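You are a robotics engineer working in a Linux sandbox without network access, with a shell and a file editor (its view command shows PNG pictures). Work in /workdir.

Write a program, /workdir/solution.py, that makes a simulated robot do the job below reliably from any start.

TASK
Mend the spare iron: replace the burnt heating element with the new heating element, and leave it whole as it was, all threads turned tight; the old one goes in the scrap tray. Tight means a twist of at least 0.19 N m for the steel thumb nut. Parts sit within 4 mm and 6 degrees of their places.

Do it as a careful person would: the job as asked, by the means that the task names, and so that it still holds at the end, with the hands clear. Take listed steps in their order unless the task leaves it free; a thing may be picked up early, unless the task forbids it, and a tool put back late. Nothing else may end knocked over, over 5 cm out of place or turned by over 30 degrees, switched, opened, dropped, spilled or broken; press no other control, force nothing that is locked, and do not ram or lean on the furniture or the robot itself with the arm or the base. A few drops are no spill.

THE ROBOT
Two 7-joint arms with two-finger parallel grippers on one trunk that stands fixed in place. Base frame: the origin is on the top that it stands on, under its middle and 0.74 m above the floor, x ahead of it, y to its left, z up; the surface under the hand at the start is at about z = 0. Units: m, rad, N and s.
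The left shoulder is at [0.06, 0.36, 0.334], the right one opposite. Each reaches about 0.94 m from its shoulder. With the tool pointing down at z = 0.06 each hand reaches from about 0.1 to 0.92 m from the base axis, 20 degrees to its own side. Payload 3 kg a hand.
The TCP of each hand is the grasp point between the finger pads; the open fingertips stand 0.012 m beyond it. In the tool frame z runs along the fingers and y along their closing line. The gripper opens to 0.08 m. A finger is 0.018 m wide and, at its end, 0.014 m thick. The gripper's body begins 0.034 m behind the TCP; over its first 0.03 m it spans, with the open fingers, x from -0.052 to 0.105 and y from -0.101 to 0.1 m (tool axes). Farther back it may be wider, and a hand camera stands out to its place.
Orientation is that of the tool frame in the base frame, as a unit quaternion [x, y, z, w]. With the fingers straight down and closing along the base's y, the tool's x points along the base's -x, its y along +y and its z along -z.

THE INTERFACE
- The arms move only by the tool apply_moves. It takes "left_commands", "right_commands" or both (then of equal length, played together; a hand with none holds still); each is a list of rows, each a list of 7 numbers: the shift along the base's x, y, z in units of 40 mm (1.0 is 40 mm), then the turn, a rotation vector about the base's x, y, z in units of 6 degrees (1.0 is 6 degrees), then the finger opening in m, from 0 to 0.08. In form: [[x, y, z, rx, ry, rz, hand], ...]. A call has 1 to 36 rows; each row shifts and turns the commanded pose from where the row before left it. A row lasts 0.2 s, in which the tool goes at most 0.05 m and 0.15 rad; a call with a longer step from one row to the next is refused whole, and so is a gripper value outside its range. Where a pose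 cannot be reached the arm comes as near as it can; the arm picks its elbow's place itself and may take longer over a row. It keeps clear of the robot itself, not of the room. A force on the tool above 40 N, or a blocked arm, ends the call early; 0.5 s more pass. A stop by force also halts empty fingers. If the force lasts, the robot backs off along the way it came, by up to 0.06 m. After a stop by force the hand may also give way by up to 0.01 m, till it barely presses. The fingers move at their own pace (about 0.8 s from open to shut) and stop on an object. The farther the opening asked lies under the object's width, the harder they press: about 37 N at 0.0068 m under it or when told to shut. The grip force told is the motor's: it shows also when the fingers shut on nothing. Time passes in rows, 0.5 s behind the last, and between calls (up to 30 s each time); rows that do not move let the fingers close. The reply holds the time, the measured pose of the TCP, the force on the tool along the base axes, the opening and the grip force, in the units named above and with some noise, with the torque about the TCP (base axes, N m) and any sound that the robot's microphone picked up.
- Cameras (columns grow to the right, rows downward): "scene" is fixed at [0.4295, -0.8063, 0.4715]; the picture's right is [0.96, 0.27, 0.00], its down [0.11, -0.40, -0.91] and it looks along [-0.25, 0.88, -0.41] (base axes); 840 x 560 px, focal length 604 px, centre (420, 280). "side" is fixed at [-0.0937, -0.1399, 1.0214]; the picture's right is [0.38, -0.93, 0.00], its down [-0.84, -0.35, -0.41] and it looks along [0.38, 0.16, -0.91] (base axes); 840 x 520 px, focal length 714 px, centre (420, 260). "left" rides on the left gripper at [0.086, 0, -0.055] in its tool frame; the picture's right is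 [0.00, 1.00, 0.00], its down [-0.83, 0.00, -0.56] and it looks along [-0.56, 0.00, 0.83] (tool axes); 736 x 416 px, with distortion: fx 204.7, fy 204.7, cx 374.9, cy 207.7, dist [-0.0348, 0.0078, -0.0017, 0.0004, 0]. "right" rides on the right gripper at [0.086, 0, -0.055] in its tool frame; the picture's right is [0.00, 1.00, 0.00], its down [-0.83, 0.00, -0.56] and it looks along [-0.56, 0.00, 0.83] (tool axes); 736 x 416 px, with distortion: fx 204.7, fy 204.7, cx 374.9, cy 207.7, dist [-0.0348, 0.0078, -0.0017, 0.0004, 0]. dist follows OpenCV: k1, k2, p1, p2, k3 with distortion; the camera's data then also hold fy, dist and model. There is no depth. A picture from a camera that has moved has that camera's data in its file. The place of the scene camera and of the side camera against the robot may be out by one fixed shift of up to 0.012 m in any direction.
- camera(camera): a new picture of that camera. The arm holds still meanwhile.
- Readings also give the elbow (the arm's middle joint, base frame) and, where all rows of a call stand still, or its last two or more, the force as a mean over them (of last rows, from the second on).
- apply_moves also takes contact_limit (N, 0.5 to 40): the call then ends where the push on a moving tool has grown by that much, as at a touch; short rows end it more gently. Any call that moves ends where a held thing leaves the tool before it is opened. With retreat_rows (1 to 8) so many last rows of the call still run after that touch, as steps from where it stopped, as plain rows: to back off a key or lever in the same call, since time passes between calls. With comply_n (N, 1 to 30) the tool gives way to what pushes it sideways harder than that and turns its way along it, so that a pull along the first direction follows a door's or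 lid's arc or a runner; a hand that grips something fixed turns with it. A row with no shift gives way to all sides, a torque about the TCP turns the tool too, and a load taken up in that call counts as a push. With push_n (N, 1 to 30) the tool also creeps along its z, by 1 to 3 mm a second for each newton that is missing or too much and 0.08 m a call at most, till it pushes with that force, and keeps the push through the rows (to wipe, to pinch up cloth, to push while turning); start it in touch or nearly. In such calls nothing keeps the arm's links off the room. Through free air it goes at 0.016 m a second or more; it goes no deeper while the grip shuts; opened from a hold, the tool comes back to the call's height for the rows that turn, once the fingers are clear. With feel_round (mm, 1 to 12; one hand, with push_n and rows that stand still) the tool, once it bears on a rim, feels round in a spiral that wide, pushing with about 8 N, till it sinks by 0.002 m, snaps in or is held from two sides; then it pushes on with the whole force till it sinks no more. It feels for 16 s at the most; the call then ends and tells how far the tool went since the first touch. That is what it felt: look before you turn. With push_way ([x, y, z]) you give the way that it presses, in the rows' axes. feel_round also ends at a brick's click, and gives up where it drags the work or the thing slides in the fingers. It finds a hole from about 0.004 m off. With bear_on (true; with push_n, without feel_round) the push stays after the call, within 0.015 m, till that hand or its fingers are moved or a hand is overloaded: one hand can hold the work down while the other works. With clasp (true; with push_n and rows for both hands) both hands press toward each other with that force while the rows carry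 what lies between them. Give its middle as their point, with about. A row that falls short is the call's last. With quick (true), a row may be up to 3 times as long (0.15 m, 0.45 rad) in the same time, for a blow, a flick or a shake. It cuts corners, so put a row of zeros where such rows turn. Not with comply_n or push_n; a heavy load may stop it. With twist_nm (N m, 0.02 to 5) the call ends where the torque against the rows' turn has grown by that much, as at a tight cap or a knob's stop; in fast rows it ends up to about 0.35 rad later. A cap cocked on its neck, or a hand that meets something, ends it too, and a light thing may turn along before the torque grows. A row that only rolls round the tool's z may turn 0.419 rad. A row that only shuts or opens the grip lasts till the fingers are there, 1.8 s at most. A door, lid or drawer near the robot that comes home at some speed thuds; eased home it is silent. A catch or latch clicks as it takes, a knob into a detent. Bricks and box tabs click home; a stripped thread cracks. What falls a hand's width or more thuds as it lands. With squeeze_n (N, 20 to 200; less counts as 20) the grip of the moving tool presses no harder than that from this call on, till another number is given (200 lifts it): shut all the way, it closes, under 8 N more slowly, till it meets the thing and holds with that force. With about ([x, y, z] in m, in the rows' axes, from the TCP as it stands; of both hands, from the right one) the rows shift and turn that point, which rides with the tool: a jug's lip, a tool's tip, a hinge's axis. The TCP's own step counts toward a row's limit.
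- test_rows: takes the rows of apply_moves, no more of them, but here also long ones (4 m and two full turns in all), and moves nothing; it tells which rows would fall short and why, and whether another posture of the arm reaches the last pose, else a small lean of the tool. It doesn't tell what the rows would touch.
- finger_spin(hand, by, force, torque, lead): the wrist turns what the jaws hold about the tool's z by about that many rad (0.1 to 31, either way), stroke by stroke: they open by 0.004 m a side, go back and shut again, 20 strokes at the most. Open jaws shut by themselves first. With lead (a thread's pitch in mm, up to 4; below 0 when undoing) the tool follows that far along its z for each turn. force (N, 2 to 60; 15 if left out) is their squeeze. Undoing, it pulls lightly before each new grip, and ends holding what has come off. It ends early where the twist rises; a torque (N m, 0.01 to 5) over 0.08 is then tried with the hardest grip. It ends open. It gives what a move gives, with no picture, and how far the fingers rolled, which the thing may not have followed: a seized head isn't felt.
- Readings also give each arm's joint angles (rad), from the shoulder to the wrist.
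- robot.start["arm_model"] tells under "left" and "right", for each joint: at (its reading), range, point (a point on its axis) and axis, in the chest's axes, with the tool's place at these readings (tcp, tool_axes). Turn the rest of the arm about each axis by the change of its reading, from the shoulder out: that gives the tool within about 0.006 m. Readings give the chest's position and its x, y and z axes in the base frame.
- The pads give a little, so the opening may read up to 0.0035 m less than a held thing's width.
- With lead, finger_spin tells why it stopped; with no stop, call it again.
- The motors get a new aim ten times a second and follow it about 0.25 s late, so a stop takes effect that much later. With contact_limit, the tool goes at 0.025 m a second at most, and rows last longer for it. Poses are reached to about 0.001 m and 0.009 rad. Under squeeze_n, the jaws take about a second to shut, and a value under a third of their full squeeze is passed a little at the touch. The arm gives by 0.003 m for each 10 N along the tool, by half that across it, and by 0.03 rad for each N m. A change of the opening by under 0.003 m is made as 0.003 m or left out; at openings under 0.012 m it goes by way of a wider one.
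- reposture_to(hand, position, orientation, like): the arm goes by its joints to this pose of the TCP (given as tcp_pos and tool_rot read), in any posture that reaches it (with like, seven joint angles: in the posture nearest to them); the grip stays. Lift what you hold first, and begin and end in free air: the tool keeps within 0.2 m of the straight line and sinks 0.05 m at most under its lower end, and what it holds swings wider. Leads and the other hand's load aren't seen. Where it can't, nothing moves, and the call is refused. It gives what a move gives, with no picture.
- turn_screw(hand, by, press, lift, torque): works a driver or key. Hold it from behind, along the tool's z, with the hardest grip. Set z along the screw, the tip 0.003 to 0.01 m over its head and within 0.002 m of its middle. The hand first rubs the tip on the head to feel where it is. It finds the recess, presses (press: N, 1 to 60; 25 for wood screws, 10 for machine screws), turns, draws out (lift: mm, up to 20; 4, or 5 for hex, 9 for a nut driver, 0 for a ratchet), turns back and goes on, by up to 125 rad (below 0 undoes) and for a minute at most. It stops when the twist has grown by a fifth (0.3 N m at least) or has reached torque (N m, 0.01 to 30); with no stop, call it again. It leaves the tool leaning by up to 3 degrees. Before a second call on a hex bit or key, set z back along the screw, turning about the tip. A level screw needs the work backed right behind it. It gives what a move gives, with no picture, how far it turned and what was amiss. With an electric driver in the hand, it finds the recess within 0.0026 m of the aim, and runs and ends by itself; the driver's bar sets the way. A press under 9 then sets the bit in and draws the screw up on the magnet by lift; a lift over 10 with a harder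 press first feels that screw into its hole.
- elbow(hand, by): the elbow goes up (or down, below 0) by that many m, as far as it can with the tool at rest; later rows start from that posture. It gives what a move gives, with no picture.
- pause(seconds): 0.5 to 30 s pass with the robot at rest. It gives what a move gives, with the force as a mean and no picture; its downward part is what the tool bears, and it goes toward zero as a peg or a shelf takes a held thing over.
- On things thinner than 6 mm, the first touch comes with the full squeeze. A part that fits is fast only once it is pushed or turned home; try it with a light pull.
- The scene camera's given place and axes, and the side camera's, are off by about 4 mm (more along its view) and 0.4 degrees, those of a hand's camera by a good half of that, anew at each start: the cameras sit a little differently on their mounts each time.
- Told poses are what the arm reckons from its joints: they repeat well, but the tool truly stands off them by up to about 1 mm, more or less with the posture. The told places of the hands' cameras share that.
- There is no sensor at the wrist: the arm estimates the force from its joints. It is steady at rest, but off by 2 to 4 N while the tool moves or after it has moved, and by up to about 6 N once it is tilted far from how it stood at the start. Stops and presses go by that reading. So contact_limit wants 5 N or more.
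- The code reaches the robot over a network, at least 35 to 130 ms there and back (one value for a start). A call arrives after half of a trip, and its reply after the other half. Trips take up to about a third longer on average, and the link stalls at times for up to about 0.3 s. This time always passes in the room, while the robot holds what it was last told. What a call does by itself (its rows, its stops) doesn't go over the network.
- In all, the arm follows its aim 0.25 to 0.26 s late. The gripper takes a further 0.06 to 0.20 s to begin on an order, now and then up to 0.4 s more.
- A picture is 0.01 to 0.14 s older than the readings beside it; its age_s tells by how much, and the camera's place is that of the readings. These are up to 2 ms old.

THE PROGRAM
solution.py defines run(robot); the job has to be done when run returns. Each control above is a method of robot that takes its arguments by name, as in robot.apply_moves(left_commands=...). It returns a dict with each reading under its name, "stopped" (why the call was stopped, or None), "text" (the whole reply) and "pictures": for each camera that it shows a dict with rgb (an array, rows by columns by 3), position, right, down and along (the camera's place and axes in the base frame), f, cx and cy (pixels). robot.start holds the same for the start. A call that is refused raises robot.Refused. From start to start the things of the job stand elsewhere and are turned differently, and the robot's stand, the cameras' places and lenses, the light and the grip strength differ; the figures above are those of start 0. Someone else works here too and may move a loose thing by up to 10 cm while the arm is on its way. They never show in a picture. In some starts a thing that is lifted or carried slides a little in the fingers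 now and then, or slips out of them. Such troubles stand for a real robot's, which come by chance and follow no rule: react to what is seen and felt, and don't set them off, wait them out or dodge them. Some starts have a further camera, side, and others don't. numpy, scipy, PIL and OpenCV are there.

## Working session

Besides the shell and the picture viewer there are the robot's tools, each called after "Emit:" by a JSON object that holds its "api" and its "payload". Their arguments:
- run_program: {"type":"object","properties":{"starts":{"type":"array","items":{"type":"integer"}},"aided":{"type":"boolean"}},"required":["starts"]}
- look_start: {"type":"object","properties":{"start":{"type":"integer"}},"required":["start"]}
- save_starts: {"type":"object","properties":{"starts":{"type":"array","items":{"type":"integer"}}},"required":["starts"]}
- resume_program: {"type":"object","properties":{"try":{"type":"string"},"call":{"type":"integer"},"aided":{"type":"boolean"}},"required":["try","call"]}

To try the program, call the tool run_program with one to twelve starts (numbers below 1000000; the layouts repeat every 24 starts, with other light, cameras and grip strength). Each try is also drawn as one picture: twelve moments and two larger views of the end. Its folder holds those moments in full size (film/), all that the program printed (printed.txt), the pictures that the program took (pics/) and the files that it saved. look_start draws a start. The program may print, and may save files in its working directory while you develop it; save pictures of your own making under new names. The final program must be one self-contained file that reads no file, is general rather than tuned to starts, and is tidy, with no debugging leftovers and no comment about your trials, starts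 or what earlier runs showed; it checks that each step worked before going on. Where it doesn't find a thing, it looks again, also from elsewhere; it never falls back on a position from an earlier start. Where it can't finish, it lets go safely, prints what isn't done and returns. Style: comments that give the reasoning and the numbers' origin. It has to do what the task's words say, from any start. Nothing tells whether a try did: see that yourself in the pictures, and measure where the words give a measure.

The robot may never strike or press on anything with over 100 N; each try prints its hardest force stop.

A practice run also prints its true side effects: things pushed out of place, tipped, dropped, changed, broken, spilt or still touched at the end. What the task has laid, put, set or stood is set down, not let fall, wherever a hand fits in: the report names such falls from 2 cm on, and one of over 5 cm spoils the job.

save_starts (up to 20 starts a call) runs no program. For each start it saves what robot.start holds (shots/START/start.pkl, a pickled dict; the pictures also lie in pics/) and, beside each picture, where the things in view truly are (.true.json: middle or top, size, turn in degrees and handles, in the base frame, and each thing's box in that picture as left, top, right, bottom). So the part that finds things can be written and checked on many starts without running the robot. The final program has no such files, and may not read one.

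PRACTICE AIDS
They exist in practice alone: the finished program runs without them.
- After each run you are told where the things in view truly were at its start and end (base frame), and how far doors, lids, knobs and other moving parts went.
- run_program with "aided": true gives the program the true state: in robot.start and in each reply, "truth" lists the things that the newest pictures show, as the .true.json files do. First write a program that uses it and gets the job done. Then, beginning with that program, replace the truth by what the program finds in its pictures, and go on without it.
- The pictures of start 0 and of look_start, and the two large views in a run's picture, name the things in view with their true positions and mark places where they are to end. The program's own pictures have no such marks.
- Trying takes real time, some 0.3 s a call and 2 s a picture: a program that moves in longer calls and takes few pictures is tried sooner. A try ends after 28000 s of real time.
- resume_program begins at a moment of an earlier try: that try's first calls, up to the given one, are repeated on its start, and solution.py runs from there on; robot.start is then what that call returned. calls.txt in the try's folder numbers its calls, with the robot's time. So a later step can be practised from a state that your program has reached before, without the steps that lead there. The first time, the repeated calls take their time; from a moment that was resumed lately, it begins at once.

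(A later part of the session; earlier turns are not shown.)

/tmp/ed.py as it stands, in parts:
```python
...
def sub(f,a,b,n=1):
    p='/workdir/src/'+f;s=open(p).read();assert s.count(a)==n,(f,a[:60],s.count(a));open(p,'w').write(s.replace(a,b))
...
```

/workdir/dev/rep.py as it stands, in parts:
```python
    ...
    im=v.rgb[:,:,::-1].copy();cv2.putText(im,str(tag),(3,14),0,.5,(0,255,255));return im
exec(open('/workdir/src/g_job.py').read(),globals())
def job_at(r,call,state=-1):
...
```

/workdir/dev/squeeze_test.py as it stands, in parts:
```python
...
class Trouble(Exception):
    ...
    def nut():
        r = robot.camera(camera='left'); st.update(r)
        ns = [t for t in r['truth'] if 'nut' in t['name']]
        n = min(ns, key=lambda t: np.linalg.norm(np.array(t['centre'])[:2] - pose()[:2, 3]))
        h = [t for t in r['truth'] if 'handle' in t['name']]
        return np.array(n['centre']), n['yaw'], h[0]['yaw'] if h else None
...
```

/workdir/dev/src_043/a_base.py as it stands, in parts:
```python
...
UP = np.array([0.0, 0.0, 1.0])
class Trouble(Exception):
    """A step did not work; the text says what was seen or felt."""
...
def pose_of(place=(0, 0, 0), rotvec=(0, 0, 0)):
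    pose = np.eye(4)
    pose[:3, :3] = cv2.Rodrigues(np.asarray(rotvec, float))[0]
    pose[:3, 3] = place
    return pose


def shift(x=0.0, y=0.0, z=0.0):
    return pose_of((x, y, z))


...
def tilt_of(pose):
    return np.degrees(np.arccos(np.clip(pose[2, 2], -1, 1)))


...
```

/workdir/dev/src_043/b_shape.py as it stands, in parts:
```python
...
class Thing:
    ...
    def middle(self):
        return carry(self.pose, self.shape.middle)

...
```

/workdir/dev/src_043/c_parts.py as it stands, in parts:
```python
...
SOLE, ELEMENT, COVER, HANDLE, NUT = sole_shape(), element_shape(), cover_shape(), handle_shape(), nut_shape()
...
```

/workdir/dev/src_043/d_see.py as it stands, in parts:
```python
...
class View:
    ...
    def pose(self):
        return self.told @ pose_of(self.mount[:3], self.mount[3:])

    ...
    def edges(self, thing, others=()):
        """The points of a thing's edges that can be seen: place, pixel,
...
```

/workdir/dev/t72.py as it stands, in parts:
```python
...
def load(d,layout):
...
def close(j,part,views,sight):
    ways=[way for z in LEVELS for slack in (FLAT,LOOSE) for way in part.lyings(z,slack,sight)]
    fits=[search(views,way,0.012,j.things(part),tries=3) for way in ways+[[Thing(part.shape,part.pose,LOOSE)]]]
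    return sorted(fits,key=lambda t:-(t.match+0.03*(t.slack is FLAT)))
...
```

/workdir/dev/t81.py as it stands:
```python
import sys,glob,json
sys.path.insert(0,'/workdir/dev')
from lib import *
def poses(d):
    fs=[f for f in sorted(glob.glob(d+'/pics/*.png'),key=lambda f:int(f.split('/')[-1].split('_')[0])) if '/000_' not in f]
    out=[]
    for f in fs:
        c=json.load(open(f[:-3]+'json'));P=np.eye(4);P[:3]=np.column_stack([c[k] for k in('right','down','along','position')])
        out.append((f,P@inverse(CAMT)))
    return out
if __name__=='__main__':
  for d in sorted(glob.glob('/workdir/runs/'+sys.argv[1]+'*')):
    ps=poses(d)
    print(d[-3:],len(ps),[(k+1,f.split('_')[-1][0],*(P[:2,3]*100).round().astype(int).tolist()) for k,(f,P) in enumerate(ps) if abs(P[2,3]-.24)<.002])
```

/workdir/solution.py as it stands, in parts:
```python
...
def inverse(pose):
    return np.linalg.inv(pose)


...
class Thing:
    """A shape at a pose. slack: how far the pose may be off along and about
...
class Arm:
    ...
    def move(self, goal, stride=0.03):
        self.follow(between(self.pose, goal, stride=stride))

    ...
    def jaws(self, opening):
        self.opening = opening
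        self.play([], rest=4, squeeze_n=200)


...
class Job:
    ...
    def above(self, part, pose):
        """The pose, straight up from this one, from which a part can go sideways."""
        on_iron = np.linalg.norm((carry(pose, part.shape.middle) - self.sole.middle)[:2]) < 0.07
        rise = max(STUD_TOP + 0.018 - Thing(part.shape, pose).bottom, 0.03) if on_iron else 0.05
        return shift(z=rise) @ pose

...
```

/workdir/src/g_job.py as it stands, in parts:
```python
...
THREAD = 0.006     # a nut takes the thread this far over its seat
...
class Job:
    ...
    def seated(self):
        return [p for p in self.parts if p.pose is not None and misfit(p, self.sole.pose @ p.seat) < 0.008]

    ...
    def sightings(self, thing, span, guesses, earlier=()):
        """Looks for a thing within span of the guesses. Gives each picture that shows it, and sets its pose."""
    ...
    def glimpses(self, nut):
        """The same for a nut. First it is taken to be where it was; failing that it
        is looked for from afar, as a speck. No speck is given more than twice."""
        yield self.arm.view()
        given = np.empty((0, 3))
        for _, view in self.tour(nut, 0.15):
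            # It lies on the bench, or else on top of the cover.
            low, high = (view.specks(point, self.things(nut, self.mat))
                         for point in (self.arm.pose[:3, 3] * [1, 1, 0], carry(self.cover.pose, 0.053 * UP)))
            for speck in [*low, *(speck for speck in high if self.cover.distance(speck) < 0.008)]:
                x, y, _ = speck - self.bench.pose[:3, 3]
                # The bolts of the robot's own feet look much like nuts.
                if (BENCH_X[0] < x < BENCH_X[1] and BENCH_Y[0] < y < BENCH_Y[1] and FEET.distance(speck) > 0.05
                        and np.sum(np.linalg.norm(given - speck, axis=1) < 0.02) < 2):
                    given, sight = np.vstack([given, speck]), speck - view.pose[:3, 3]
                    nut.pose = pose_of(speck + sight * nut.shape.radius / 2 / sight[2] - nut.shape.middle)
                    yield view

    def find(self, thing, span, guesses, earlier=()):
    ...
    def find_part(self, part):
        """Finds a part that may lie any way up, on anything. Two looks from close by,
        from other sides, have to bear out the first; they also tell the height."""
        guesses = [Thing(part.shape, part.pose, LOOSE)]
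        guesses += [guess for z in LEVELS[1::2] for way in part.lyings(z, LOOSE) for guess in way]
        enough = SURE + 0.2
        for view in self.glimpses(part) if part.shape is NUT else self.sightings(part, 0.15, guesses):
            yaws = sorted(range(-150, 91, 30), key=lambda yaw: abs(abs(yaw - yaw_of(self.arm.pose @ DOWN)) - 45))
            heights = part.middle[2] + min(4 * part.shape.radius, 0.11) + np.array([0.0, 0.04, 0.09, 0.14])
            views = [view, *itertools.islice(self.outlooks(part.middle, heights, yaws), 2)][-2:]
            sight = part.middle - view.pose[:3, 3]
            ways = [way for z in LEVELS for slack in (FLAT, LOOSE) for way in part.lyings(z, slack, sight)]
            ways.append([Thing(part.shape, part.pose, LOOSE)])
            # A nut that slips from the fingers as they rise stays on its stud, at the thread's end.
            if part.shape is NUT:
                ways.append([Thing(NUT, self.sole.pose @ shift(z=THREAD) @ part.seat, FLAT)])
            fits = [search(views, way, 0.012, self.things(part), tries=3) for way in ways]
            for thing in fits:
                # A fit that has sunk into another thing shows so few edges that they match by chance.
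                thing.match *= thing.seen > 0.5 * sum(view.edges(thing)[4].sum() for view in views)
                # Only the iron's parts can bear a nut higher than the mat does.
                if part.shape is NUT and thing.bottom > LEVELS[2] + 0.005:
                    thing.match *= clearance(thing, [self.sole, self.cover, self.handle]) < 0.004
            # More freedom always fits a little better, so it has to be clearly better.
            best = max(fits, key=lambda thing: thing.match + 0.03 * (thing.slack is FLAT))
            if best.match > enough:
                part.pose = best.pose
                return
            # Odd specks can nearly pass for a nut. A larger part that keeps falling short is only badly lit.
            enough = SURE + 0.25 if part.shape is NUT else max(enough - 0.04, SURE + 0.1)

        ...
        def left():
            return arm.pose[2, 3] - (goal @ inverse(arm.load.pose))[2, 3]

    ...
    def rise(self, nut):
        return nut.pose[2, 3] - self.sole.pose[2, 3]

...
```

```bash
cd /workdir/dev; cp src_043/g_job.py ../src/g_job.py; cat > /tmp/e.py <<'E'
from ed import sub
sub('g_job.py','''        is looked for from afar, as a speck. No speck is given more than twice."""
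        yield self.arm.view()
''','''        is looked for from afar, as a speck. No speck is given more than twice."""
        view = self.arm.view()
        yield view
        # One that has left the fingers right over its stud may have stayed on it, at the thread's end.
        on_stud = self.sole.pose @ shift(z=THREAD) @ nut.seat
        if np.linalg.norm(nut.middle[:2] - on_stud[:2, 3]) < 0.01:
            nut.pose = on_stud
            yield view
''')
E
PYTHONPATH=. python3 /tmp/e.py; diff src_043/g_job.py ../src/g_job.py
cat > t86.py <<'E'
from t72 import *
from multiprocessing import Pool
def one(a):
    j,V=load('/workdir/runs/043_start171',3)
    if a=='on':
        j.nuts[0].pose=shift(.474,.44)@j.nuts[0].upright;n=j.nuts[1]
    else:
        j.nuts[1].pose=shift(z=THREAD)@j.nuts[1].pose;n=j.nuts[0]
    n.pose=shift(z=.04)@n.pose
    j.left.view=lambda:V(39);pairs=iter([(40,41),(43,44)])
    j.outlooks=lambda *a:iter([V(k) for k in next(pairs)])
    def tour(*a): raise Trouble('goes on to the tour')
    j.tour=tour
    try: j.find_part(n)
    except Trouble as t: return a,str(t)
    return a,n.middle,n in j.seated(),j.rise(n),tilt_of(n.pose)
if __name__=='__main__':
    with Pool(2) as p:
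        for r in p.map(one,['on','bare']): print(r)
E
timeout 100 python3 t86.py
```

```text
164c164,170
<         yield self.arm.view()
---
>         view = self.arm.view()
>         yield view
>         # One that has left the fingers right over its stud may have stayed on it, at the thread's end.
>         on_stud = self.sole.pose @ shift(z=THREAD) @ nut.seat
>         if np.linalg.norm(nut.middle[:2] - on_stud[:2, 3]) < 0.01:
>             nut.pose = on_stud
>             yield view
('on', array([ 0.234, -0.14 ,  0.141]), True, np.float64(0.0059912449296165215), np.float64(0.06903033026913148))
('bare', array([ 0.283, -0.373,  0.016]), False, np.float64(-0.06321345107950732), np.float64(53.738245472143404))
```

Emit:
{"api": "save_starts", "payload": {"starts": [171]}}

```text
shots/171: start.pkl, pics/000_scene.true.json, pics/000_right.true.json, pics/000_left.true.json, pics/000_side.true.json
```

```bash
cd /workdir/dev; cat > t87.py <<'E'
from t72 import *
from multiprocessing import Pool
def one(a):
    i,dz,ks=a
    j,V=load('/workdir/runs/043_start171',3)
    if i: j.nuts[0].pose=shift(.474,.44)@j.nuts[0].upright
    else: j.nuts[1].pose=shift(z=THREAD)@j.nuts[1].pose
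    n=j.nuts[i];n.pose=shift(z=dz)@n.pose;vs=[V(k) for k in ks];out=[]
    for f in close(j,n,vs,n.middle-V(39).pose[:3,3])[:3]:
        out.append(f"{a} {f.middle} tilt {tilt_of(f.pose):.0f} match {f.match:.2f} seen {f.seen:.0f} of {sum(v.edges(f)[4].sum() for v in vs):.0f} off {np.linalg.norm((f.middle-n.middle)[:2]):.3f}")
    return '\n'.join(out)
if __name__=='__main__':
    with Pool(4) as p:
        for r in p.map(one,[(i,dz,ks) for i in (0,1) for dz,ks in ((.04,(40,41)),(.006,(43,44)))]): print(r)
E
timeout 100 python3 t87.py; python3 - <<'E'
from t81 import *
for r,n,a,b in (('043',131,116,130),('043',157,89,103),('043',165,88,97),('035',148,102,125)):
    ps=poses(f'/workdir/runs/{r}_start{n}');print(n,[(i+1,*(P[:3,3]*1000).round().astype(int).tolist()) for i,(f,P) in enumerate(ps) if a<=i+1<=b])
E
cat build.sh; cat wrap.py | head -80
```

```text
(0, 0.04, (40, 41)) [ 0.283 -0.373  0.016] tilt 54 match 0.64 seen 182 of 194 off 0.334
(0, 0.04, (40, 41)) [ 0.283 -0.373  0.016] tilt 52 match 0.60 seen 186 of 197 off 0.334
(0, 0.04, (40, 41)) [ 0.285 -0.376  0.012] tilt 52 match 0.60 seen 180 of 197 off 0.338
(0, 0.006, (43, 44)) [ 0.251 -0.153  0.065] tilt 90 match 0.51 seen 76 of 227 off 0.111
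(0, 0.006, (43, 44)) [ 0.244 -0.197  0.042] tilt 180 match 0.50 seen 202 of 349 off 0.155
(0, 0.006, (43, 44)) [ 0.241 -0.156  0.061] tilt 0 match 0.49 seen 96 of 276 off 0.114
(1, 0.04, (40, 41)) [ 0.241 -0.145  0.175] tilt 2 match 0.31 seen 432 of 432 off 0.008
(1, 0.04, (40, 41)) [ 0.256 -0.455  0.06 ] tilt 180 match 0.13 seen 85 of 85 off 0.315
(1, 0.04, (40, 41)) [ 0.258 -0.447  0.065] tilt 90 match 0.12 seen 150 of 149 off 0.307
(1, 0.006, (43, 44)) [ 0.234 -0.14   0.141] tilt 0 match 0.83 seen 395 of 395 off 0.000
(1, 0.006, (43, 44)) [ 0.262 -0.426  0.012] tilt 52 match 0.63 seen 93 of 99 off 0.287
(1, 0.006, (43, 44)) [ 0.261 -0.42   0.016] tilt 52 match 0.62 seen 95 of 100 off 0.281
131 [(116, 233, -139, 182), (117, 234, -99, 190), (118, 234, -99, 190), (119, 235, 66, 67), (120, 304, 215, 240), (121, 304, 215, 240), (122, 304, 215, 240), (123, 275, 135, 66), (124, 235, 66, 67), (125, 235, 66, 67), (126, 154, 111, 66), (127, 154, 111, 65), (128, 153, 98, 67), (129, 154, 98, 16), (130, 154, 98, 66)]
157 [(89, 234, -41, 162), (90, 233, -49, 190), (91, 233, -49, 190), (92, 384, 128, 67), (93, 267, 153, 240), (94, 267, 153, 240), (95, 267, 153, 240), (96, 384, 127, 66), (97, 315, 168, 66), (98, 315, 168, 66), (99, 337, 79, 66), (100, 337, 79, 65), (101, 341, 82, 66), (102, 340, 82, 17), (103, 340, 82, 67)]
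165 [(88, 329, -237, 75), (89, 328, -236, 75), (90, 339, -326, 119), (91, 338, -326, 119), (92, 331, -311, 239), (93, 335, -308, 123), (94, 334, -309, 123), (95, 352, -237, 86), (96, 353, -236, 36), (97, 353, -236, 86)]
148 [(102, 234, -49, 190), (103, 233, -49, 190), (104, 385, 399, 67), (105, 385, 399, 16), (106, 263, 143, 239), (107, 263, 143, 239), (108, 263, 143, 239), (109, 384, 400, 116), (110, 385, 400, 117), (111, 385, 400, 117), (112, 396, 402, 66), (113, 396, 403, 65), (114, 384, 401, 66), (115, 384, 401, 16), (116, 384, 400, 66), (117, 231, -89, 177), (118, 231, -89, 178), (119, 232, -89, 165), (120, 231, -89, 188), (121, 232, -90, 199), (122, 232, -90, 149), (123, 233, -89, 147), (124, 233, -90, 148), (125, 233, -89, 146)]
# dev/build.sh final | dev [extra.py]
cd /workdir
cat src/[a-z]_*.py > solution.py
if [ "$1" = dev ]; then cat dev/wrap.py $2 >> solution.py; fi
python3 -m py_compile solution.py && wc -l solution.py


# ======================= development wrapper ===============================
import pickle, time, sys, traceback
NAMES = {'rear nut': 'steel thumb nut', 'front nut': 'steel thumb nut', 'handle': 'iron handle', 'cover': 'iron cover',
         'burnt element': 'burnt heating element', 'new element': 'heating element', 'sole': 'spare iron sole',
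         'mat': 'repair mat', 'scrap tray': 'scrap tray', 'leaflet': 'spare iron leaflet'}
STD = ('hardest', 'stops so', 't:', 'left_', 'right_', 'chest', 'left joints', 'right joints', 'truth', 'taken', 'stopped')


class Logged:
    def __init__(s, robot, keep=True):
        s.r, s.start, s.Refused, s.log, s.truth, s.t, s.keep = robot, robot.start, robot.Refused, [], [], 0, keep
        s.pics = 0

    def __getattr__(s, name):
        def call(**k):
            r = getattr(s.r, name)(**k)
            c = {a: b for a, b in r.items() if a != 'pictures'}
            if r.get('pictures'):
                c['pictures'] = {h: {a: b for a, b in p.items() if a != 'rgb'} for h, p in r['pictures'].items()}
                s.pics += 1
            s.log.append((name, k, c))
            s.truth = r.get('truth', s.truth) if r.get('pictures') else s.truth
            s.t = r.get('t', s.t)
            ex = [l for l in r['text'].split('\n') if l and not l.startswith(STD)]
            if r['stopped'] or ex or name not in ('apply_moves', 'camera'):
                h = k.get('hand') or ('left' if 'left_commands' in k else 'right')
                say(f"   {name} {({a: (np.round(b, 3).tolist() if a in ('by', 'position') else b) for a, b in k.items() if 'commands' not in a and a not in ('like', 'orientation')})} p={r.get(h + '_tcp_pos')} F={r.get(h + '_contact_force')} w={r.get(h + '_gripper_width')} STOP={(r['stopped'] or '')[:70]} {' | '.join(ex)[:200]}")
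            return r
        return call

    def save(s):
        if s.keep:
            pickle.dump((s.start, s.log, STATES), open('log.pkl', 'wb'))


ROBOT = JOB = None
STATES = []
CPU0 = time.process_time()


def say(text):
    text = f"[{len(ROBOT.log)} p{ROBOT.pics} {ROBOT.t:.0f}s] {text}"
    if ROBOT.keep:
        open('say.txt', 'a').write(text + '\n')
    if 'END' in text or not ROBOT.keep:
        print(text[:170], flush=True)


def vs_truth(part, pose=None):
    pose = part.pose if pose is None else pose
    mid = carry(pose, part.shape.middle)
    c = [t for t in ROBOT.truth if t['name'] == NAMES.get(part.name)]
    text = f"at {np.round(mid * 1000, 1).tolist()} yaw {yaw_of(pose):.1f} tilt {tilt_of(pose):.1f}"
    if c:
        t = min(c, key=lambda t: np.linalg.norm(t['centre'] - mid))
        text += f" ERR {np.round((mid - t['centre']) * 1000, 1).tolist()}"
        if part.shape is not NUT:
            text += f" {(yaw_of(pose) - t['yaw'] - 90 + 180) % 360 - 180:.1f}"
        text += f" Ttilt {t['tilt']}" if t['tilt'] else ''
    return text


def state():
    j = JOB
    return dict(call=len(ROBOT.log), mounts=[(a.mount.tolist(), a.calibrated, a.opening) for a in (j.left, j.right)],
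                asides=[[p.tolist() for p in t.asides[:2]] for t in j.parts],
                poses=[None if t.pose is None else t.pose.tolist() for t in (j.bench, j.mat, j.sole, j.tray, j.leaflet, *j.parts)])


def hook(owner, name, before=None, after=None):
    get = owner.get if isinstance(owner, dict) else lambda n: getattr(owner, n, None)
    plain = get(name)
    if plain is None:
        return

    def wrapped(*a, **k):
        if before:
            before(*a, **k)
```

```bash
cd /workdir/dev; cp src_043/g_job.py ../src/g_job.py; cat > /tmp/e.py <<'E'
from ed import sub
sub('g_job.py','''        """The same for a nut. First it is taken to be where it was; failing that it
        is looked for from afar, as a speck. No speck is given more than twice."""
        yield self.arm.view()
''','''        """The same for a nut; each picture comes with the line along which it may lie.
        First it is taken to be where it was, or straight below; failing that it is
        looked for from afar, as a speck. No speck is given more than twice."""
        view = self.arm.view()
        # One that has left the rising fingers over its stud can sink no lower than the thread's end.
        on_stud = self.sole.pose @ shift(z=THREAD) @ nut.seat
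        if np.linalg.norm(nut.middle[:2] - on_stud[:2, 3]) < 0.01 and self.rise(nut) > THREAD:
            nut.pose = on_stud
        yield view, UP
''')
sub('g_job.py','''sight[2] - nut.shape.middle)
                    yield view
''','''sight[2] - nut.shape.middle)
                    yield view, sight
''')
sub('g_job.py','''        for view in self.glimpses(part) if part.shape is NUT else self.sightings(part, 0.15, guesses):
''','''        sightings = ((view, part.middle - view.pose[:3, 3]) for view in self.sightings(part, 0.15, guesses))
        for view, sight in self.glimpses(part) if part.shape is NUT else sightings:
''')
sub('g_job.py','''            sight = part.middle - view.pose[:3, 3]
            ways =''','''            ways =''')
E
PYTHONPATH=. python3 /tmp/e.py; diff src_043/g_job.py ../src/g_job.py
cat > t86.py <<'E'
from t72 import *
from multiprocessing import Pool
def one(a):
    run,start,i,at,k0,ks=a
    j,V=load(f'/workdir/runs/{run}_start{start}',start%24);n=j.nuts[i]
    if start==171:
        if i: j.nuts[0].pose=shift(.474,.44)@j.nuts[0].upright
        else: j.nuts[1].pose=shift(z=THREAD)@j.nuts[1].pose
    n.pose=shift(z=.04)@n.pose if at is None else pose_of(np.array(at)-NUT.middle)
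    j.left.view=lambda:V(k0)
    j.outlooks=lambda *a:iter([V(k) for k in ks])
    def tour(*a): raise Trouble('goes on to the tour')
    j.tour=tour
    try: j.find_part(n)
    except Trouble as t: return a,str(t)
    return a,n.middle,'seated',n in j.seated(),'tilt',round(float(tilt_of(n.pose)),1)
if __name__=='__main__':
    with Pool(4) as p:
        for r in p.map(one,[('043',171,1,None,39,(40,41)),('043',171,1,None,39,(43,44)),('043',171,0,None,39,(40,41)),('043',171,0,None,39,(43,44)),
              ('043',165,0,(.455,.412,.176),29,(30,31)),('043',165,0,(.442,.386,.059),39,(40,41)),('043',170,0,(.447,.412,.058),31,(32,33)),('035',148,0,(.385,.4,.059),108,(109,110))]): print(r)
E
timeout 200 python3 t86.py; ls x*.py 2>/dev/null | tail; sed -n '/^def hook/,$p' wrap.py | tail -50
```

```text
162,164c162,170
<         """The same for a nut. First it is taken to be where it was; failing that it
<         is looked for from afar, as a speck. No speck is given more than twice."""
<         yield self.arm.view()
---
>         """The same for a nut; each picture comes with the line along which it may lie.
>         First it is taken to be where it was, or straight below; failing that it is
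>         looked for from afar, as a speck. No speck is given more than twice."""
>         view = self.arm.view()
>         # One that has left the rising fingers over its stud can sink no lower than the thread's end.
>         on_stud = self.sole.pose @ shift(z=THREAD) @ nut.seat
>         if np.linalg.norm(nut.middle[:2] - on_stud[:2, 3]) < 0.01 and self.rise(nut) > THREAD:
>             nut.pose = on_stud
>         yield view, UP
177c183
<                     yield view
---
>                     yield view, sight
188c194,195
<         for view in self.glimpses(part) if part.shape is NUT else self.sightings(part, 0.15, guesses):
---
>         sightings = ((view, part.middle - view.pose[:3, 3]) for view in self.sightings(part, 0.15, guesses))
>         for view, sight in self.glimpses(part) if part.shape is NUT else sightings:
192d198
<             sight = part.middle - view.pose[:3, 3]
(('043', 171, 1, None, 39, (40, 41)), array([ 0.234, -0.141,  0.141]), 'seated', True, 'tilt', 0.3)
(('043', 171, 1, None, 39, (43, 44)), array([ 0.234, -0.14 ,  0.141]), 'seated', True, 'tilt', 0.1)
(('043', 171, 0, None, 39, (40, 41)), 'goes on to the tour')
(('043', 171, 0, None, 39, (43, 44)), 'goes on to the tour')
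(('043', 165, 0, (0.455, 0.412, 0.176), 29, (30, 31)), 'goes on to the tour')
(('043', 165, 0, (0.442, 0.386, 0.059), 39, (40, 41)), array([0.443, 0.387, 0.008]), 'seated', False, 'tilt', 0.0)
(('043', 170, 0, (0.447, 0.412, 0.058), 31, (32, 33)), array([0.45 , 0.399, 0.016]), 'seated', False, 'tilt', 0.0)
(('035', 148, 0, (0.385, 0.4, 0.059), 108, (109, 110)), array([0.385, 0.4  , 0.009]), 'seated', False, 'tilt', 0.0)
x1.py
x2.py
x3.py
x4.py
x5.py
x6.py
x7.py
x8.py
x9.py
xlib.py
        say(f"   rejected {classes()}")


Job.glimpses = glimpses
hook(Job, 'find_part', after=lambda o, dt, j, t, *a, **k: say(f"found part {t.name} {classes()} {vs_truth(t)}"))
hook(Job, 'tighten', after=lambda o, dt, j, t: say(f"tightened {t.name} {o} rise {j.rise(t) * 1000:.1f}"))


def last_single():
    for v, th in FITS[::-1]:
        if len(v) == 1:
            return f"m {th[0][2]:.2f} s {th[0][3]:.0f}"


hook(Job, 'track', after=lambda o, dt, j, t, v, *a, **k: say(f"  track {t.name} n{len(v)} {last_single()} {vs_truth(t)}"))
CLIMBS = []
hook(G, 'climb', after=lambda o, dt, *a: CLIMBS.append(o))
hook(Job, 'weigh', before=lambda j: CLIMBS.clear(), after=lambda o, dt, j, *a, **k: j.arm.part and say(f"  weigh {j.arm.part.name} {'SLID ' if j.arm.load in CLIMBS else ''}m {j.arm.load.match:.2f} c {'/'.join(f'{c.match:.2f}' for c in CLIMBS)} s {j.arm.load.seen:.0f} w {j.arm.read('gripper_width')} slid {slid(j.arm)} {vs_truth(j.arm.part)}"))


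def slid(arm):
    d = arm.load.pose @ arm.grip.pose
    return f"{np.round(d[:3, 3] * 1000, 1).tolist()} {np.round(np.degrees(rotvec_of(d)), 1).tolist()}"


hook(Job, 'calibrate', after=lambda o, dt, j: say(f"calibrated {j.arm.side} {np.round(j.arm.mount[:3] * 1000, 1)} {np.round(np.degrees(j.arm.mount[3:]), 2)} " + ' '.join(f"{t.name} {t.match:.2f}" for t in (j.mat, j.sole, *j.parts)) + ' mat ' + vs_truth(j.mat) + ' sole ' + vs_truth(j.sole)))
hook(Job, 'plan', after=lambda o, dt, j, part, *a, **k: say(f"plan {part.name} cpu {dt:.1f} {o[0].side} grip {[i for i, g in enumerate(part.grips + part.makeshifts) if g is o[1]]}"))
for _name in ('unscrew', 'tighten', 'bring', 'look_over', 'recover', 'let_go'):
    def _before(j, *a, _name=_name, **k):
        STATES.append((_name, getattr(a[0], 'name', '') if a else '', state()))
        say(f"== {_name} {getattr(a[0], 'name', '') if a else ''} cpu {time.process_time() - CPU0:.0f}")
        ROBOT.save()
    hook(Job, _name, before=_before)
for _name in ('slip_on', 'set_down'):
    hook(Job, _name, after=lambda o, dt, j, *a, _name=_name: say(f"  {_name} {j.arm.part.name} -> {o} over home {(j.arm.pose[2, 3] - ((a[0].pose if a[1:] else j.sole.pose) @ a[-1] @ inverse(j.arm.load.pose))[2, 3]) * 1000:.1f} tilt {tilt_of(a[-1]):.0f}"))
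hook(Job, 'stroke', after=lambda o, dt, j, nut, way, tq, look: look and say(f"  stroke {nut.name} m {FITS[-1][1][0][2]:.2f} {vs_truth(nut, FITS[-1][1][0][1])} swing {j.arm.chain.swing(j.arm.chain.place(j.arm.angles)[1])[0]:.0f} yaw {yaw_of(j.arm.pose @ DOWN):.0f}"))
hook(Job, '__init__', after=lambda o, dt, j, r: G.__setitem__('JOB', j))
plain_run = run


def run(robot, keep=True):
    global ROBOT
    ROBOT = Logged(robot, keep)
    t0 = time.time()
    try:
        plain_run(ROBOT)
    except Exception:
        traceback.print_exc(file=sys.stdout)
    say(f"END cpu {time.process_time() - CPU0:.0f} real {time.time() - t0:.0f}")
    ROBOT.save()
```

```bash
cd /workdir/dev; cp src_043/g_job.py ../src/g_job.py; cat > /tmp/e.py <<'E'
from ed import sub
sub('g_job.py','''        is looked for from afar, as a speck. No speck is given more than twice."""
        yield self.arm.view()
''','''        is looked for from afar, as a speck. No speck is given more than twice."""
        # One that has left the rising fingers over its stud has most likely stayed at the thread's end.
        on_stud = self.sole.pose @ shift(z=THREAD) @ nut.seat
        if np.linalg.norm(nut.middle[:2] - on_stud[:2, 3]) < 0.01 and self.rise(nut) > THREAD:
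            nut.pose = on_stud
        yield self.arm.view()
''')
sub('g_job.py','''[self.sole, self.cover, self.handle]) < 0.004
''','''[self.sole, self.cover, self.handle]) < 0.004
                # Far below the place that these looks were aimed at, a nut shows too small to be sure of.
                if part.shape is NUT and thing.bottom < part.bottom - 0.02:
                    thing.match = 0.0
''')
E
PYTHONPATH=. python3 /tmp/e.py; diff src_043/g_job.py ../src/g_job.py; timeout 200 python3 t86.py
cat > x20.py <<'E'


_plain_bring = Job.bring


def _bring(j, part, *a):
    if part is j.handle:
        raise Trouble("END of the short test: both nuts are aside")
    return _plain_bring(j, part, *a)


Job.bring = _bring
E
cd ..; sh dev/build.sh final; cp solution.py dev/final_044.py; awk 'length>120' solution.py | wc -l; cat dev/x20.py >> solution.py; python3 -m py_compile solution.py
```

```text
163a164,167
>         # One that has left the rising fingers over its stud has most likely stayed at the thread's end.
>         on_stud = self.sole.pose @ shift(z=THREAD) @ nut.seat
>         if np.linalg.norm(nut.middle[:2] - on_stud[:2, 3]) < 0.01 and self.rise(nut) > THREAD:
>             nut.pose = on_stud
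201a206,208
>                 # Far below the place that these looks were aimed at, a nut shows too small to be sure of.
>                 if part.shape is NUT and thing.bottom < part.bottom - 0.02:
>                     thing.match = 0.0
(('043', 171, 1, None, 39, (40, 41)), array([ 0.234, -0.141,  0.141]), 'seated', True, 'tilt', 0.3)
(('043', 171, 1, None, 39, (43, 44)), array([ 0.234, -0.14 ,  0.141]), 'seated', True, 'tilt', 0.1)
(('043', 171, 0, None, 39, (40, 41)), 'goes on to the tour')
(('043', 171, 0, None, 39, (43, 44)), 'goes on to the tour')
(('043', 165, 0, (0.455, 0.412, 0.176), 29, (30, 31)), 'goes on to the tour')
(('043', 165, 0, (0.442, 0.386, 0.059), 39, (40, 41)), 'goes on to the tour')
(('043', 170, 0, (0.447, 0.412, 0.058), 31, (32, 33)), 'goes on to the tour')
(('035', 148, 0, (0.385, 0.4, 0.059), 108, (109, 110)), 'goes on to the tour')
1820 solution.py
0
```

Emit:
{"api": "run_program", "payload": {"starts": [171]}}

```text
start 171: the program ran to its end; ended at 1011 s after 203 calls; force stops 0; side effects: none; picture: runs/045_start171/film.png
truly, at the start (base frame, m): heating element middle [0.251, -0.38, 0.019], turned -107.0 degrees; iron cover middle [0.235, -0.097, 0.044], turned -90.0 degrees; iron handle middle [0.235, -0.091, 0.089], turned -90.0 degrees; steel thumb nut middle [0.235, -0.042, 0.134], turned -90.0 degrees; steel thumb nut middle [0.235, -0.14, 0.134], turned -90.0 degrees; scrap top [0.29, 0.199, 0.004], turned -89.0 degrees; spare iron leaflet middle [0.527, -0.061, 0.133], turned -91.0 degrees; spare iron sole middle [0.235, -0.1, 0.074], turned -90.0 degrees; repair mat middle [0.235, -0.1, 0.008], turned -90.0 degrees; olive t-shirt middle [0.372, -0.596, 0.049], its own corners (two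 of the hem, then the upper outer ends) [[0.39, -0.675, 0.006], [0.361, -0.58, 0.005], [0.481, -0.667, 0.017], [0.316, -0.66, 0.005]], the middle of its top edge [0.41, -0.513, 0.011], 11% lying open; scrap tray middle [0.29, 0.199, 0.015], turned -89.0 degrees; spare part board middle [0.31, -0.357, 0.004], turned -81.0 degrees; tee tub middle [0.39, -0.595, 0.04], turned -90.0 degrees
truly, at the end (base frame, m): heating element middle [0.251, -0.38, 0.019], turned -107.0 degrees; iron cover middle [0.234, -0.097, 0.044], turned -90.0 degrees; iron handle middle [0.234, -0.091, 0.089], turned -90.0 degrees; steel thumb nut middle [0.473, 0.442, 0.009], turned 96.0 degrees; steel thumb nut middle [0.414, 0.305, 0.009], turned 127.0 degrees; scrap top [0.29, 0.199, 0.004], turned -89.0 degrees; olive t-shirt middle [0.372, -0.596, 0.049], its own corners (two of the hem, then the upper outer ends) [[0.39, -0.675, 0.006], [0.361, -0.58, 0.005], [0.481, -0.667, 0.017], [0.316, -0.66, 0.005]], the middle of its top edge [0.41, -0.513, 0.011], 11% lying open; tee tub middle [0.39, -0.595, 0.04], turned -90.0 degrees; scrap tray middle [0.29, 0.199, 0.015], turned -89.0 degrees; pressing cloth middle [0.167, -0.613, 0.023], its own corners [[0.12, -0.691, 0.026], [0.22, -0.686, 0.01], [0.213, -0.539, 0.03], [0.079, -0.554, 0.029]], 31% lying open; cloth dish middle [0.17, -0.62, 0.013], turned -90.0 degrees; spare part board middle [0.31, -0.357, 0.004], turned -81.0 degrees; spare iron leaflet middle [0.527, -0.061, 0.133], turned -91.0 degrees
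Stopped because END of the short test: both nuts are aside. Not done: taking the iron apart; putting the burnt element in the scrap tray; fitting the new element, the cover and the handle; turning the nuts tight; checking the work; drawing the hand back.
```

```bash
cd /workdir; cp dev/final_044.py solution.py; cd dev; python3 - <<'E'
from t81 import *
ps=poses('/workdir/runs/045_start171')
print([(i+1,*(P[:3,3]*1000).round().astype(int).tolist()) for i,(f,P) in enumerate(ps) if 20<=i])
E
sed -n '150,$p' ../runs/045_start171/calls.txt | awk '{printf "%s:%s:%s ", $1,$2,substr($4,1,6)}'; tail -12 ../solution.py
```

```text
[(21, 235, -43, 148), (22, 234, -43, 148), (23, 234, -43, 149), (24, 233, -43, 179), (25, 473, 441, 68), (26, 473, 441, 57), (27, 234, -140, 193), (28, 235, -142, 142), (29, 234, -141, 143), (30, 234, -141, 143), (31, 234, -141, 144), (32, 234, -140, 144), (33, 234, -140, 145), (34, 234, -140, 145), (35, 234, -141, 147), (36, 234, -141, 147), (37, 234, -140, 148), (38, 235, -141, 148), (39, 234, -140, 183), (40, 413, 306, 66), (41, 415, 305, 56)]
150:762.5:apply_ 151:772.6:finger 152:772.7:camera 153:776.8:apply_ 154:776.9:camera 155:787.7:finger 156:791.8:apply_ 157:802.2:finger 158:806.3:apply_ 159:816.9:finger 160:820.9:apply_ 161:832.0:finger 162:832.0:camera 163:836.1:apply_ 164:836.2:camera 165:846.5:finger 166:850.5:apply_ 167:861.4:finger 168:865.4:apply_ 169:876.1:finger 170:880.2:apply_ 171:890.7:finger 172:890.8:camera 173:894.9:apply_ 174:895.0:camera 175:905.2:finger 176:909.3:apply_ 177:920.0:finger 178:924.1:apply_ 179:934.5:finger 180:938.6:apply_ 181:949.3:finger 182:949.4:camera 183:953.5:apply_ 184:953.6:camera 185:964.4:finger 186:968.5:apply_ 187:977.2:finger 188:978.6:apply_ 189:980.2:apply_ 190:980.3:camera 191:985.6:apply_ 192:988.6:apply_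 193:989.8:apply_ 194:989.9:camera 195:993.0:apply_ 196:995.5:apply_ 197:999.0:apply_ 198:1000.6:apply_ 199:1002.0:apply_ 200:1002.1:camera 201:1003.9:apply_ 202:1009.3:apply_ 203:1011.3:apply_         arm.feel(at_height(arm.pose, max(arm.pose[2, 3], 0.2)))


def run(robot):
    job = Job(robot)
    try:
        job.mend()
    except Trouble as trouble:
        print(f"Stopped because {trouble}. Not done: {'; '.join(job.undone)}.")
        if job.arm:
            with contextlib.suppress(Trouble):
                job.let_go()
```

```bash
cd /workdir; cat > dev/x21.py <<'E'


_plain_lift, _plain_unscrew, _plain_find, _missed = Job.lift, Job.unscrew, Job.find_part, []


def _lift(j, part, grip):
    if _missed:
        return _plain_lift(j, part, grip)
    _missed.append(part)
    arm = j.arm
    arm.jaws(0.04)
    arm.move(j.above(part, part.pose) @ grip.pose, stride=0.012)
    arm.part, arm.grip, arm.load = part, grip, Thing(part.shape, inverse(grip.pose))
    arm.jaws(0.0)


def _unscrew(j, nut):
    if nut is j.nuts[1]:
        raise Trouble("END of the short test")
    return _plain_unscrew(j, nut)


def _find(j, part):
    _plain_find(j, part)
    print("found", part.name, part.middle.round(4), "seated", part in j.seated())


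Job.lift, Job.unscrew, Job.find_part = _lift, _unscrew, _find
E
cat dev/final_044.py dev/x21.py > solution.py; python3 -m py_compile solution.py && echo ok
```

```text
ok
```

Emit:
{"api": "run_program", "payload": {"starts": [171,165,170]}}

```text
start 171: the program ran to its end; ended at 707 s after 152 calls; force stops 0; side effects: none; picture: runs/046_start171/film.png
truly, at the start (base frame, m): heating element middle [0.251, -0.38, 0.019], turned -107.0 degrees; iron cover middle [0.235, -0.097, 0.044], turned -90.0 degrees; iron handle middle [0.235, -0.091, 0.089], turned -90.0 degrees; steel thumb nut middle [0.235, -0.042, 0.134], turned -90.0 degrees; steel thumb nut middle [0.235, -0.14, 0.134], turned -90.0 degrees; scrap top [0.29, 0.199, 0.004], turned -89.0 degrees; spare iron leaflet middle [0.527, -0.061, 0.133], turned -91.0 degrees; spare iron sole middle [0.235, -0.1, 0.074], turned -90.0 degrees; repair mat middle [0.235, -0.1, 0.008], turned -90.0 degrees; olive t-shirt middle [0.372, -0.596, 0.049], its own corners (two of the hem, then the upper outer ends) [[0.39, -0.675, 0.006], [0.361, -0.58, 0.005], [0.481, -0.667, 0.017], [0.316, -0.66, 0.005]], the middle of its top edge [0.41, -0.513, 0.011], 11% lying open; scrap tray middle [0.29, 0.199, 0.015], turned -89.0 degrees; spare part board middle [0.31, -0.357, 0.004], turned -81.0 degrees; tee tub middle [0.39, -0.595, 0.04], turned -90.0 degrees
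truly, at the end (base frame, m): heating element middle [0.251, -0.38, 0.019], turned -107.0 degrees; iron cover middle [0.235, -0.097, 0.044], turned -90.0 degrees; iron handle middle [0.234, -0.091, 0.089], turned -90.0 degrees; steel thumb nut middle [0.473, 0.44, 0.009], turned -162.0 degrees; steel thumb nut middle [0.235, -0.14, 0.134], turned -89.0 degrees; scrap top [0.29, 0.199, 0.004], turned -89.0 degrees; olive t-shirt middle [0.372, -0.596, 0.049], its own corners (two of the hem, then the upper outer ends) [[0.39, -0.675, 0.006], [0.361, -0.58, 0.005], [0.481, -0.667, 0.017], [0.316, -0.66, 0.005]], the middle of its top edge [0.41, -0.513, 0.011], 11% lying open; tee tub middle [0.39, -0.595, 0.04], turned -90.0 degrees; pressing cloth middle [0.167, -0.613, 0.023], its own corners [[0.12, -0.691, 0.026], [0.22, -0.686, 0.01], [0.213, -0.539, 0.03], [0.079, -0.554, 0.029]], 31% lying open; cloth dish middle [0.17, -0.62, 0.013], turned -90.0 degrees; scrap tray middle [0.29, 0.199, 0.015], turned -89.0 degrees; spare part board middle [0.31, -0.357, 0.004], turned -81.0 degrees
found new element [ 0.2506 -0.3795  0.0212] seated False
found rear nut [ 0.2336 -0.042   0.1406] seated True
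Stopped because END of the short test. Not done: taking the iron apart; putting the burnt element in the scrap tray; fitting the new element, the cover and the handle; turning the nuts tight; checking the work; drawing the hand back.

start 165: the program ran to its end; ended at 825 s after 217 calls; force stops 0; side effects: none; picture: runs/046_start165/film.png
truly, at the start (base frame, m): heating element middle [0.238, -0.253, 0.019], turned -178.0 degrees; iron cover middle [0.235, -0.047, 0.044], turned -90.0 degrees; iron handle middle [0.235, -0.041, 0.089], turned -90.0 degrees; steel thumb nut middle [0.235, 0.008, 0.134], turned -90.0 degrees; steel thumb nut middle [0.235, -0.09, 0.134], turned -90.0 degrees; scrap top [0.273, 0.218, 0.004], turned -82.0 degrees; spare iron leaflet middle [0.51, -0.067, 0.133], turned -86.0 degrees; spare part board middle [0.32, -0.3, 0.004], turned -86.0 degrees; olive t-shirt middle [0.372, -0.546, 0.049], its own corners (two of the hem, then the upper outer ends) [[0.39, -0.625, 0.006], [0.361, -0.53, 0.005], [0.481, -0.617, 0.017], [0.316, -0.61, 0.005]], the middle of its top edge [0.41, -0.463, 0.011], 11% lying open; scrap tray middle [0.273, 0.218, 0.015], turned -82.0 degrees; tee tub middle [0.39, -0.545, 0.04], turned -90.0 degrees
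truly, at the end (base frame, m): heating element middle [0.238, -0.253, 0.019], turned -178.0 degrees; iron cover middle [0.234, -0.047, 0.044], turned -89.0 degrees; iron handle middle [0.234, -0.041, 0.089], turned -89.0 degrees; steel thumb nut middle [0.487, 0.475, 0.009], turned 173.0 degrees; steel thumb nut middle [0.235, -0.09, 0.134], turned -89.0 degrees; scrap top [0.273, 0.218, 0.004], turned -82.0 degrees; olive t-shirt middle [0.372, -0.546, 0.049], its own corners (two of the hem, then the upper outer ends) [[0.39, -0.625, 0.006], [0.361, -0.53, 0.005], [0.481, -0.617, 0.017], [0.316, -0.61, 0.005]], the middle of its top edge [0.41, -0.463, 0.011], 11% lying open; tee tub middle [0.39, -0.545, 0.04], turned -90.0 degrees; pressing cloth middle [0.167, -0.563, 0.023], its own corners [[0.12, -0.641, 0.026], [0.22, -0.636, 0.01], [0.213, -0.489, 0.03], [0.079, -0.504, 0.029]], 31% lying open; cloth dish middle [0.17, -0.57, 0.013], turned -90.0 degrees; door lever middle [0.672, 0.761, 0.281], turned to -0.0 degrees (shut 0.0, open 40.0); scrap tray middle [0.273, 0.218, 0.015], turned -82.0 degrees; spare part board middle [0.32, -0.3, 0.004], turned -86.0 degrees
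truly, parts that move: door lever turns from 0 (shut) to 40 (open) degrees: -0 at the start, -0 to -0 on the way, -0 at the end
found new element [ 0.2384 -0.2506  0.02  ] seated False
found rear nut [0.2344 0.0072 0.1406] seated True
Stopped because END of the short test. Not done: taking the iron apart; putting the burnt element in the scrap tray; fitting the new element, the cover and the handle; turning the nuts tight; checking the work; drawing the hand back.

start 170: the program ran to its end; ended at 1044 s after 235 calls; force stops 0; side effects: none; picture: runs/046_start170/film.png
truly, at the start (base frame, m): heating element middle [0.346, -0.301, 0.019], turned 67.0 degrees; iron cover middle [0.285, -0.047, 0.044], turned -90.0 degrees; iron handle middle [0.285, -0.041, 0.089], turned -90.0 degrees; steel thumb nut middle [0.285, 0.008, 0.134], turned -90.0 degrees; steel thumb nut middle [0.285, -0.09, 0.134], turned -90.0 degrees; scrap top [0.343, 0.261, 0.004], turned -111.0 degrees; spare iron leaflet middle [0.585, -0.05, 0.133], turned -90.0 degrees; scrap tray middle [0.343, 0.261, 0.015], turned -111.0 degrees; spare iron sole middle [0.285, -0.05, 0.074], turned -90.0 degrees; spare part board middle [0.322, -0.309, 0.004], turned -98.0 degrees; repair mat middle [0.285, -0.05, 0.008], turned -90.0 degrees; olive t-shirt middle [0.423, -0.546, 0.049], its own corners (two of the hem, then the upper outer ends) [[0.44, -0.625, 0.006], [0.411, -0.53, 0.005], [0.531, -0.617, 0.017], [0.367, -0.61, 0.005]], the middle of its top edge [0.46, -0.463, 0.011], 11% lying open
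truly, at the end (base frame, m): heating element middle [0.346, -0.301, 0.019], turned 67.0 degrees; iron cover middle [0.285, -0.045, 0.044], turned -89.0 degrees; iron handle middle [0.284, -0.039, 0.089], turned -89.0 degrees; steel thumb nut middle [0.447, 0.413, 0.009], turned -53.0 degrees; steel thumb nut middle [0.286, -0.088, 0.134], turned -88.0 degrees; scrap top [0.343, 0.261, 0.004], turned -111.0 degrees; olive t-shirt middle [0.423, -0.546, 0.049], its own corners (two of the hem, then the upper outer ends) [[0.44, -0.625, 0.006], [0.411, -0.53, 0.005], [0.531, -0.617, 0.017], [0.367, -0.61, 0.005]], the middle of its top edge [0.46, -0.463, 0.011], 11% lying open; tee tub middle [0.44, -0.545, 0.04], turned -90.0 degrees; scrap tray middle [0.343, 0.261, 0.015], turned -111.0 degrees; pressing cloth middle [0.218, -0.563, 0.023], its own corners [[0.171, -0.641, 0.026], [0.27, -0.636, 0.01], [0.263, -0.488, 0.03], [0.129, -0.504, 0.029]], 31% lying open; cloth dish middle [0.22, -0.57, 0.013], turned -90.0 degrees; spare part board middle [0.322, -0.309, 0.004], turned -98.0 degrees
found new element [ 0.3454 -0.3027  0.0188] seated False
found rear nut [0.2836 0.0094 0.1401] seated True
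found rear nut [0.2829 0.0095 0.1404] seated True
Stopped because END of the short test. Not done: taking the iron apart; putting the burnt element in the scrap tray; fitting the new element, the cover and the handle; turning the nuts tight; checking the work; drawing the hand back.
```

```bash
cd /workdir; cp dev/final_044.py solution.py; cat src/[a-z]_*.py | cmp - solution.py && echo restored
```

```text
restored
```

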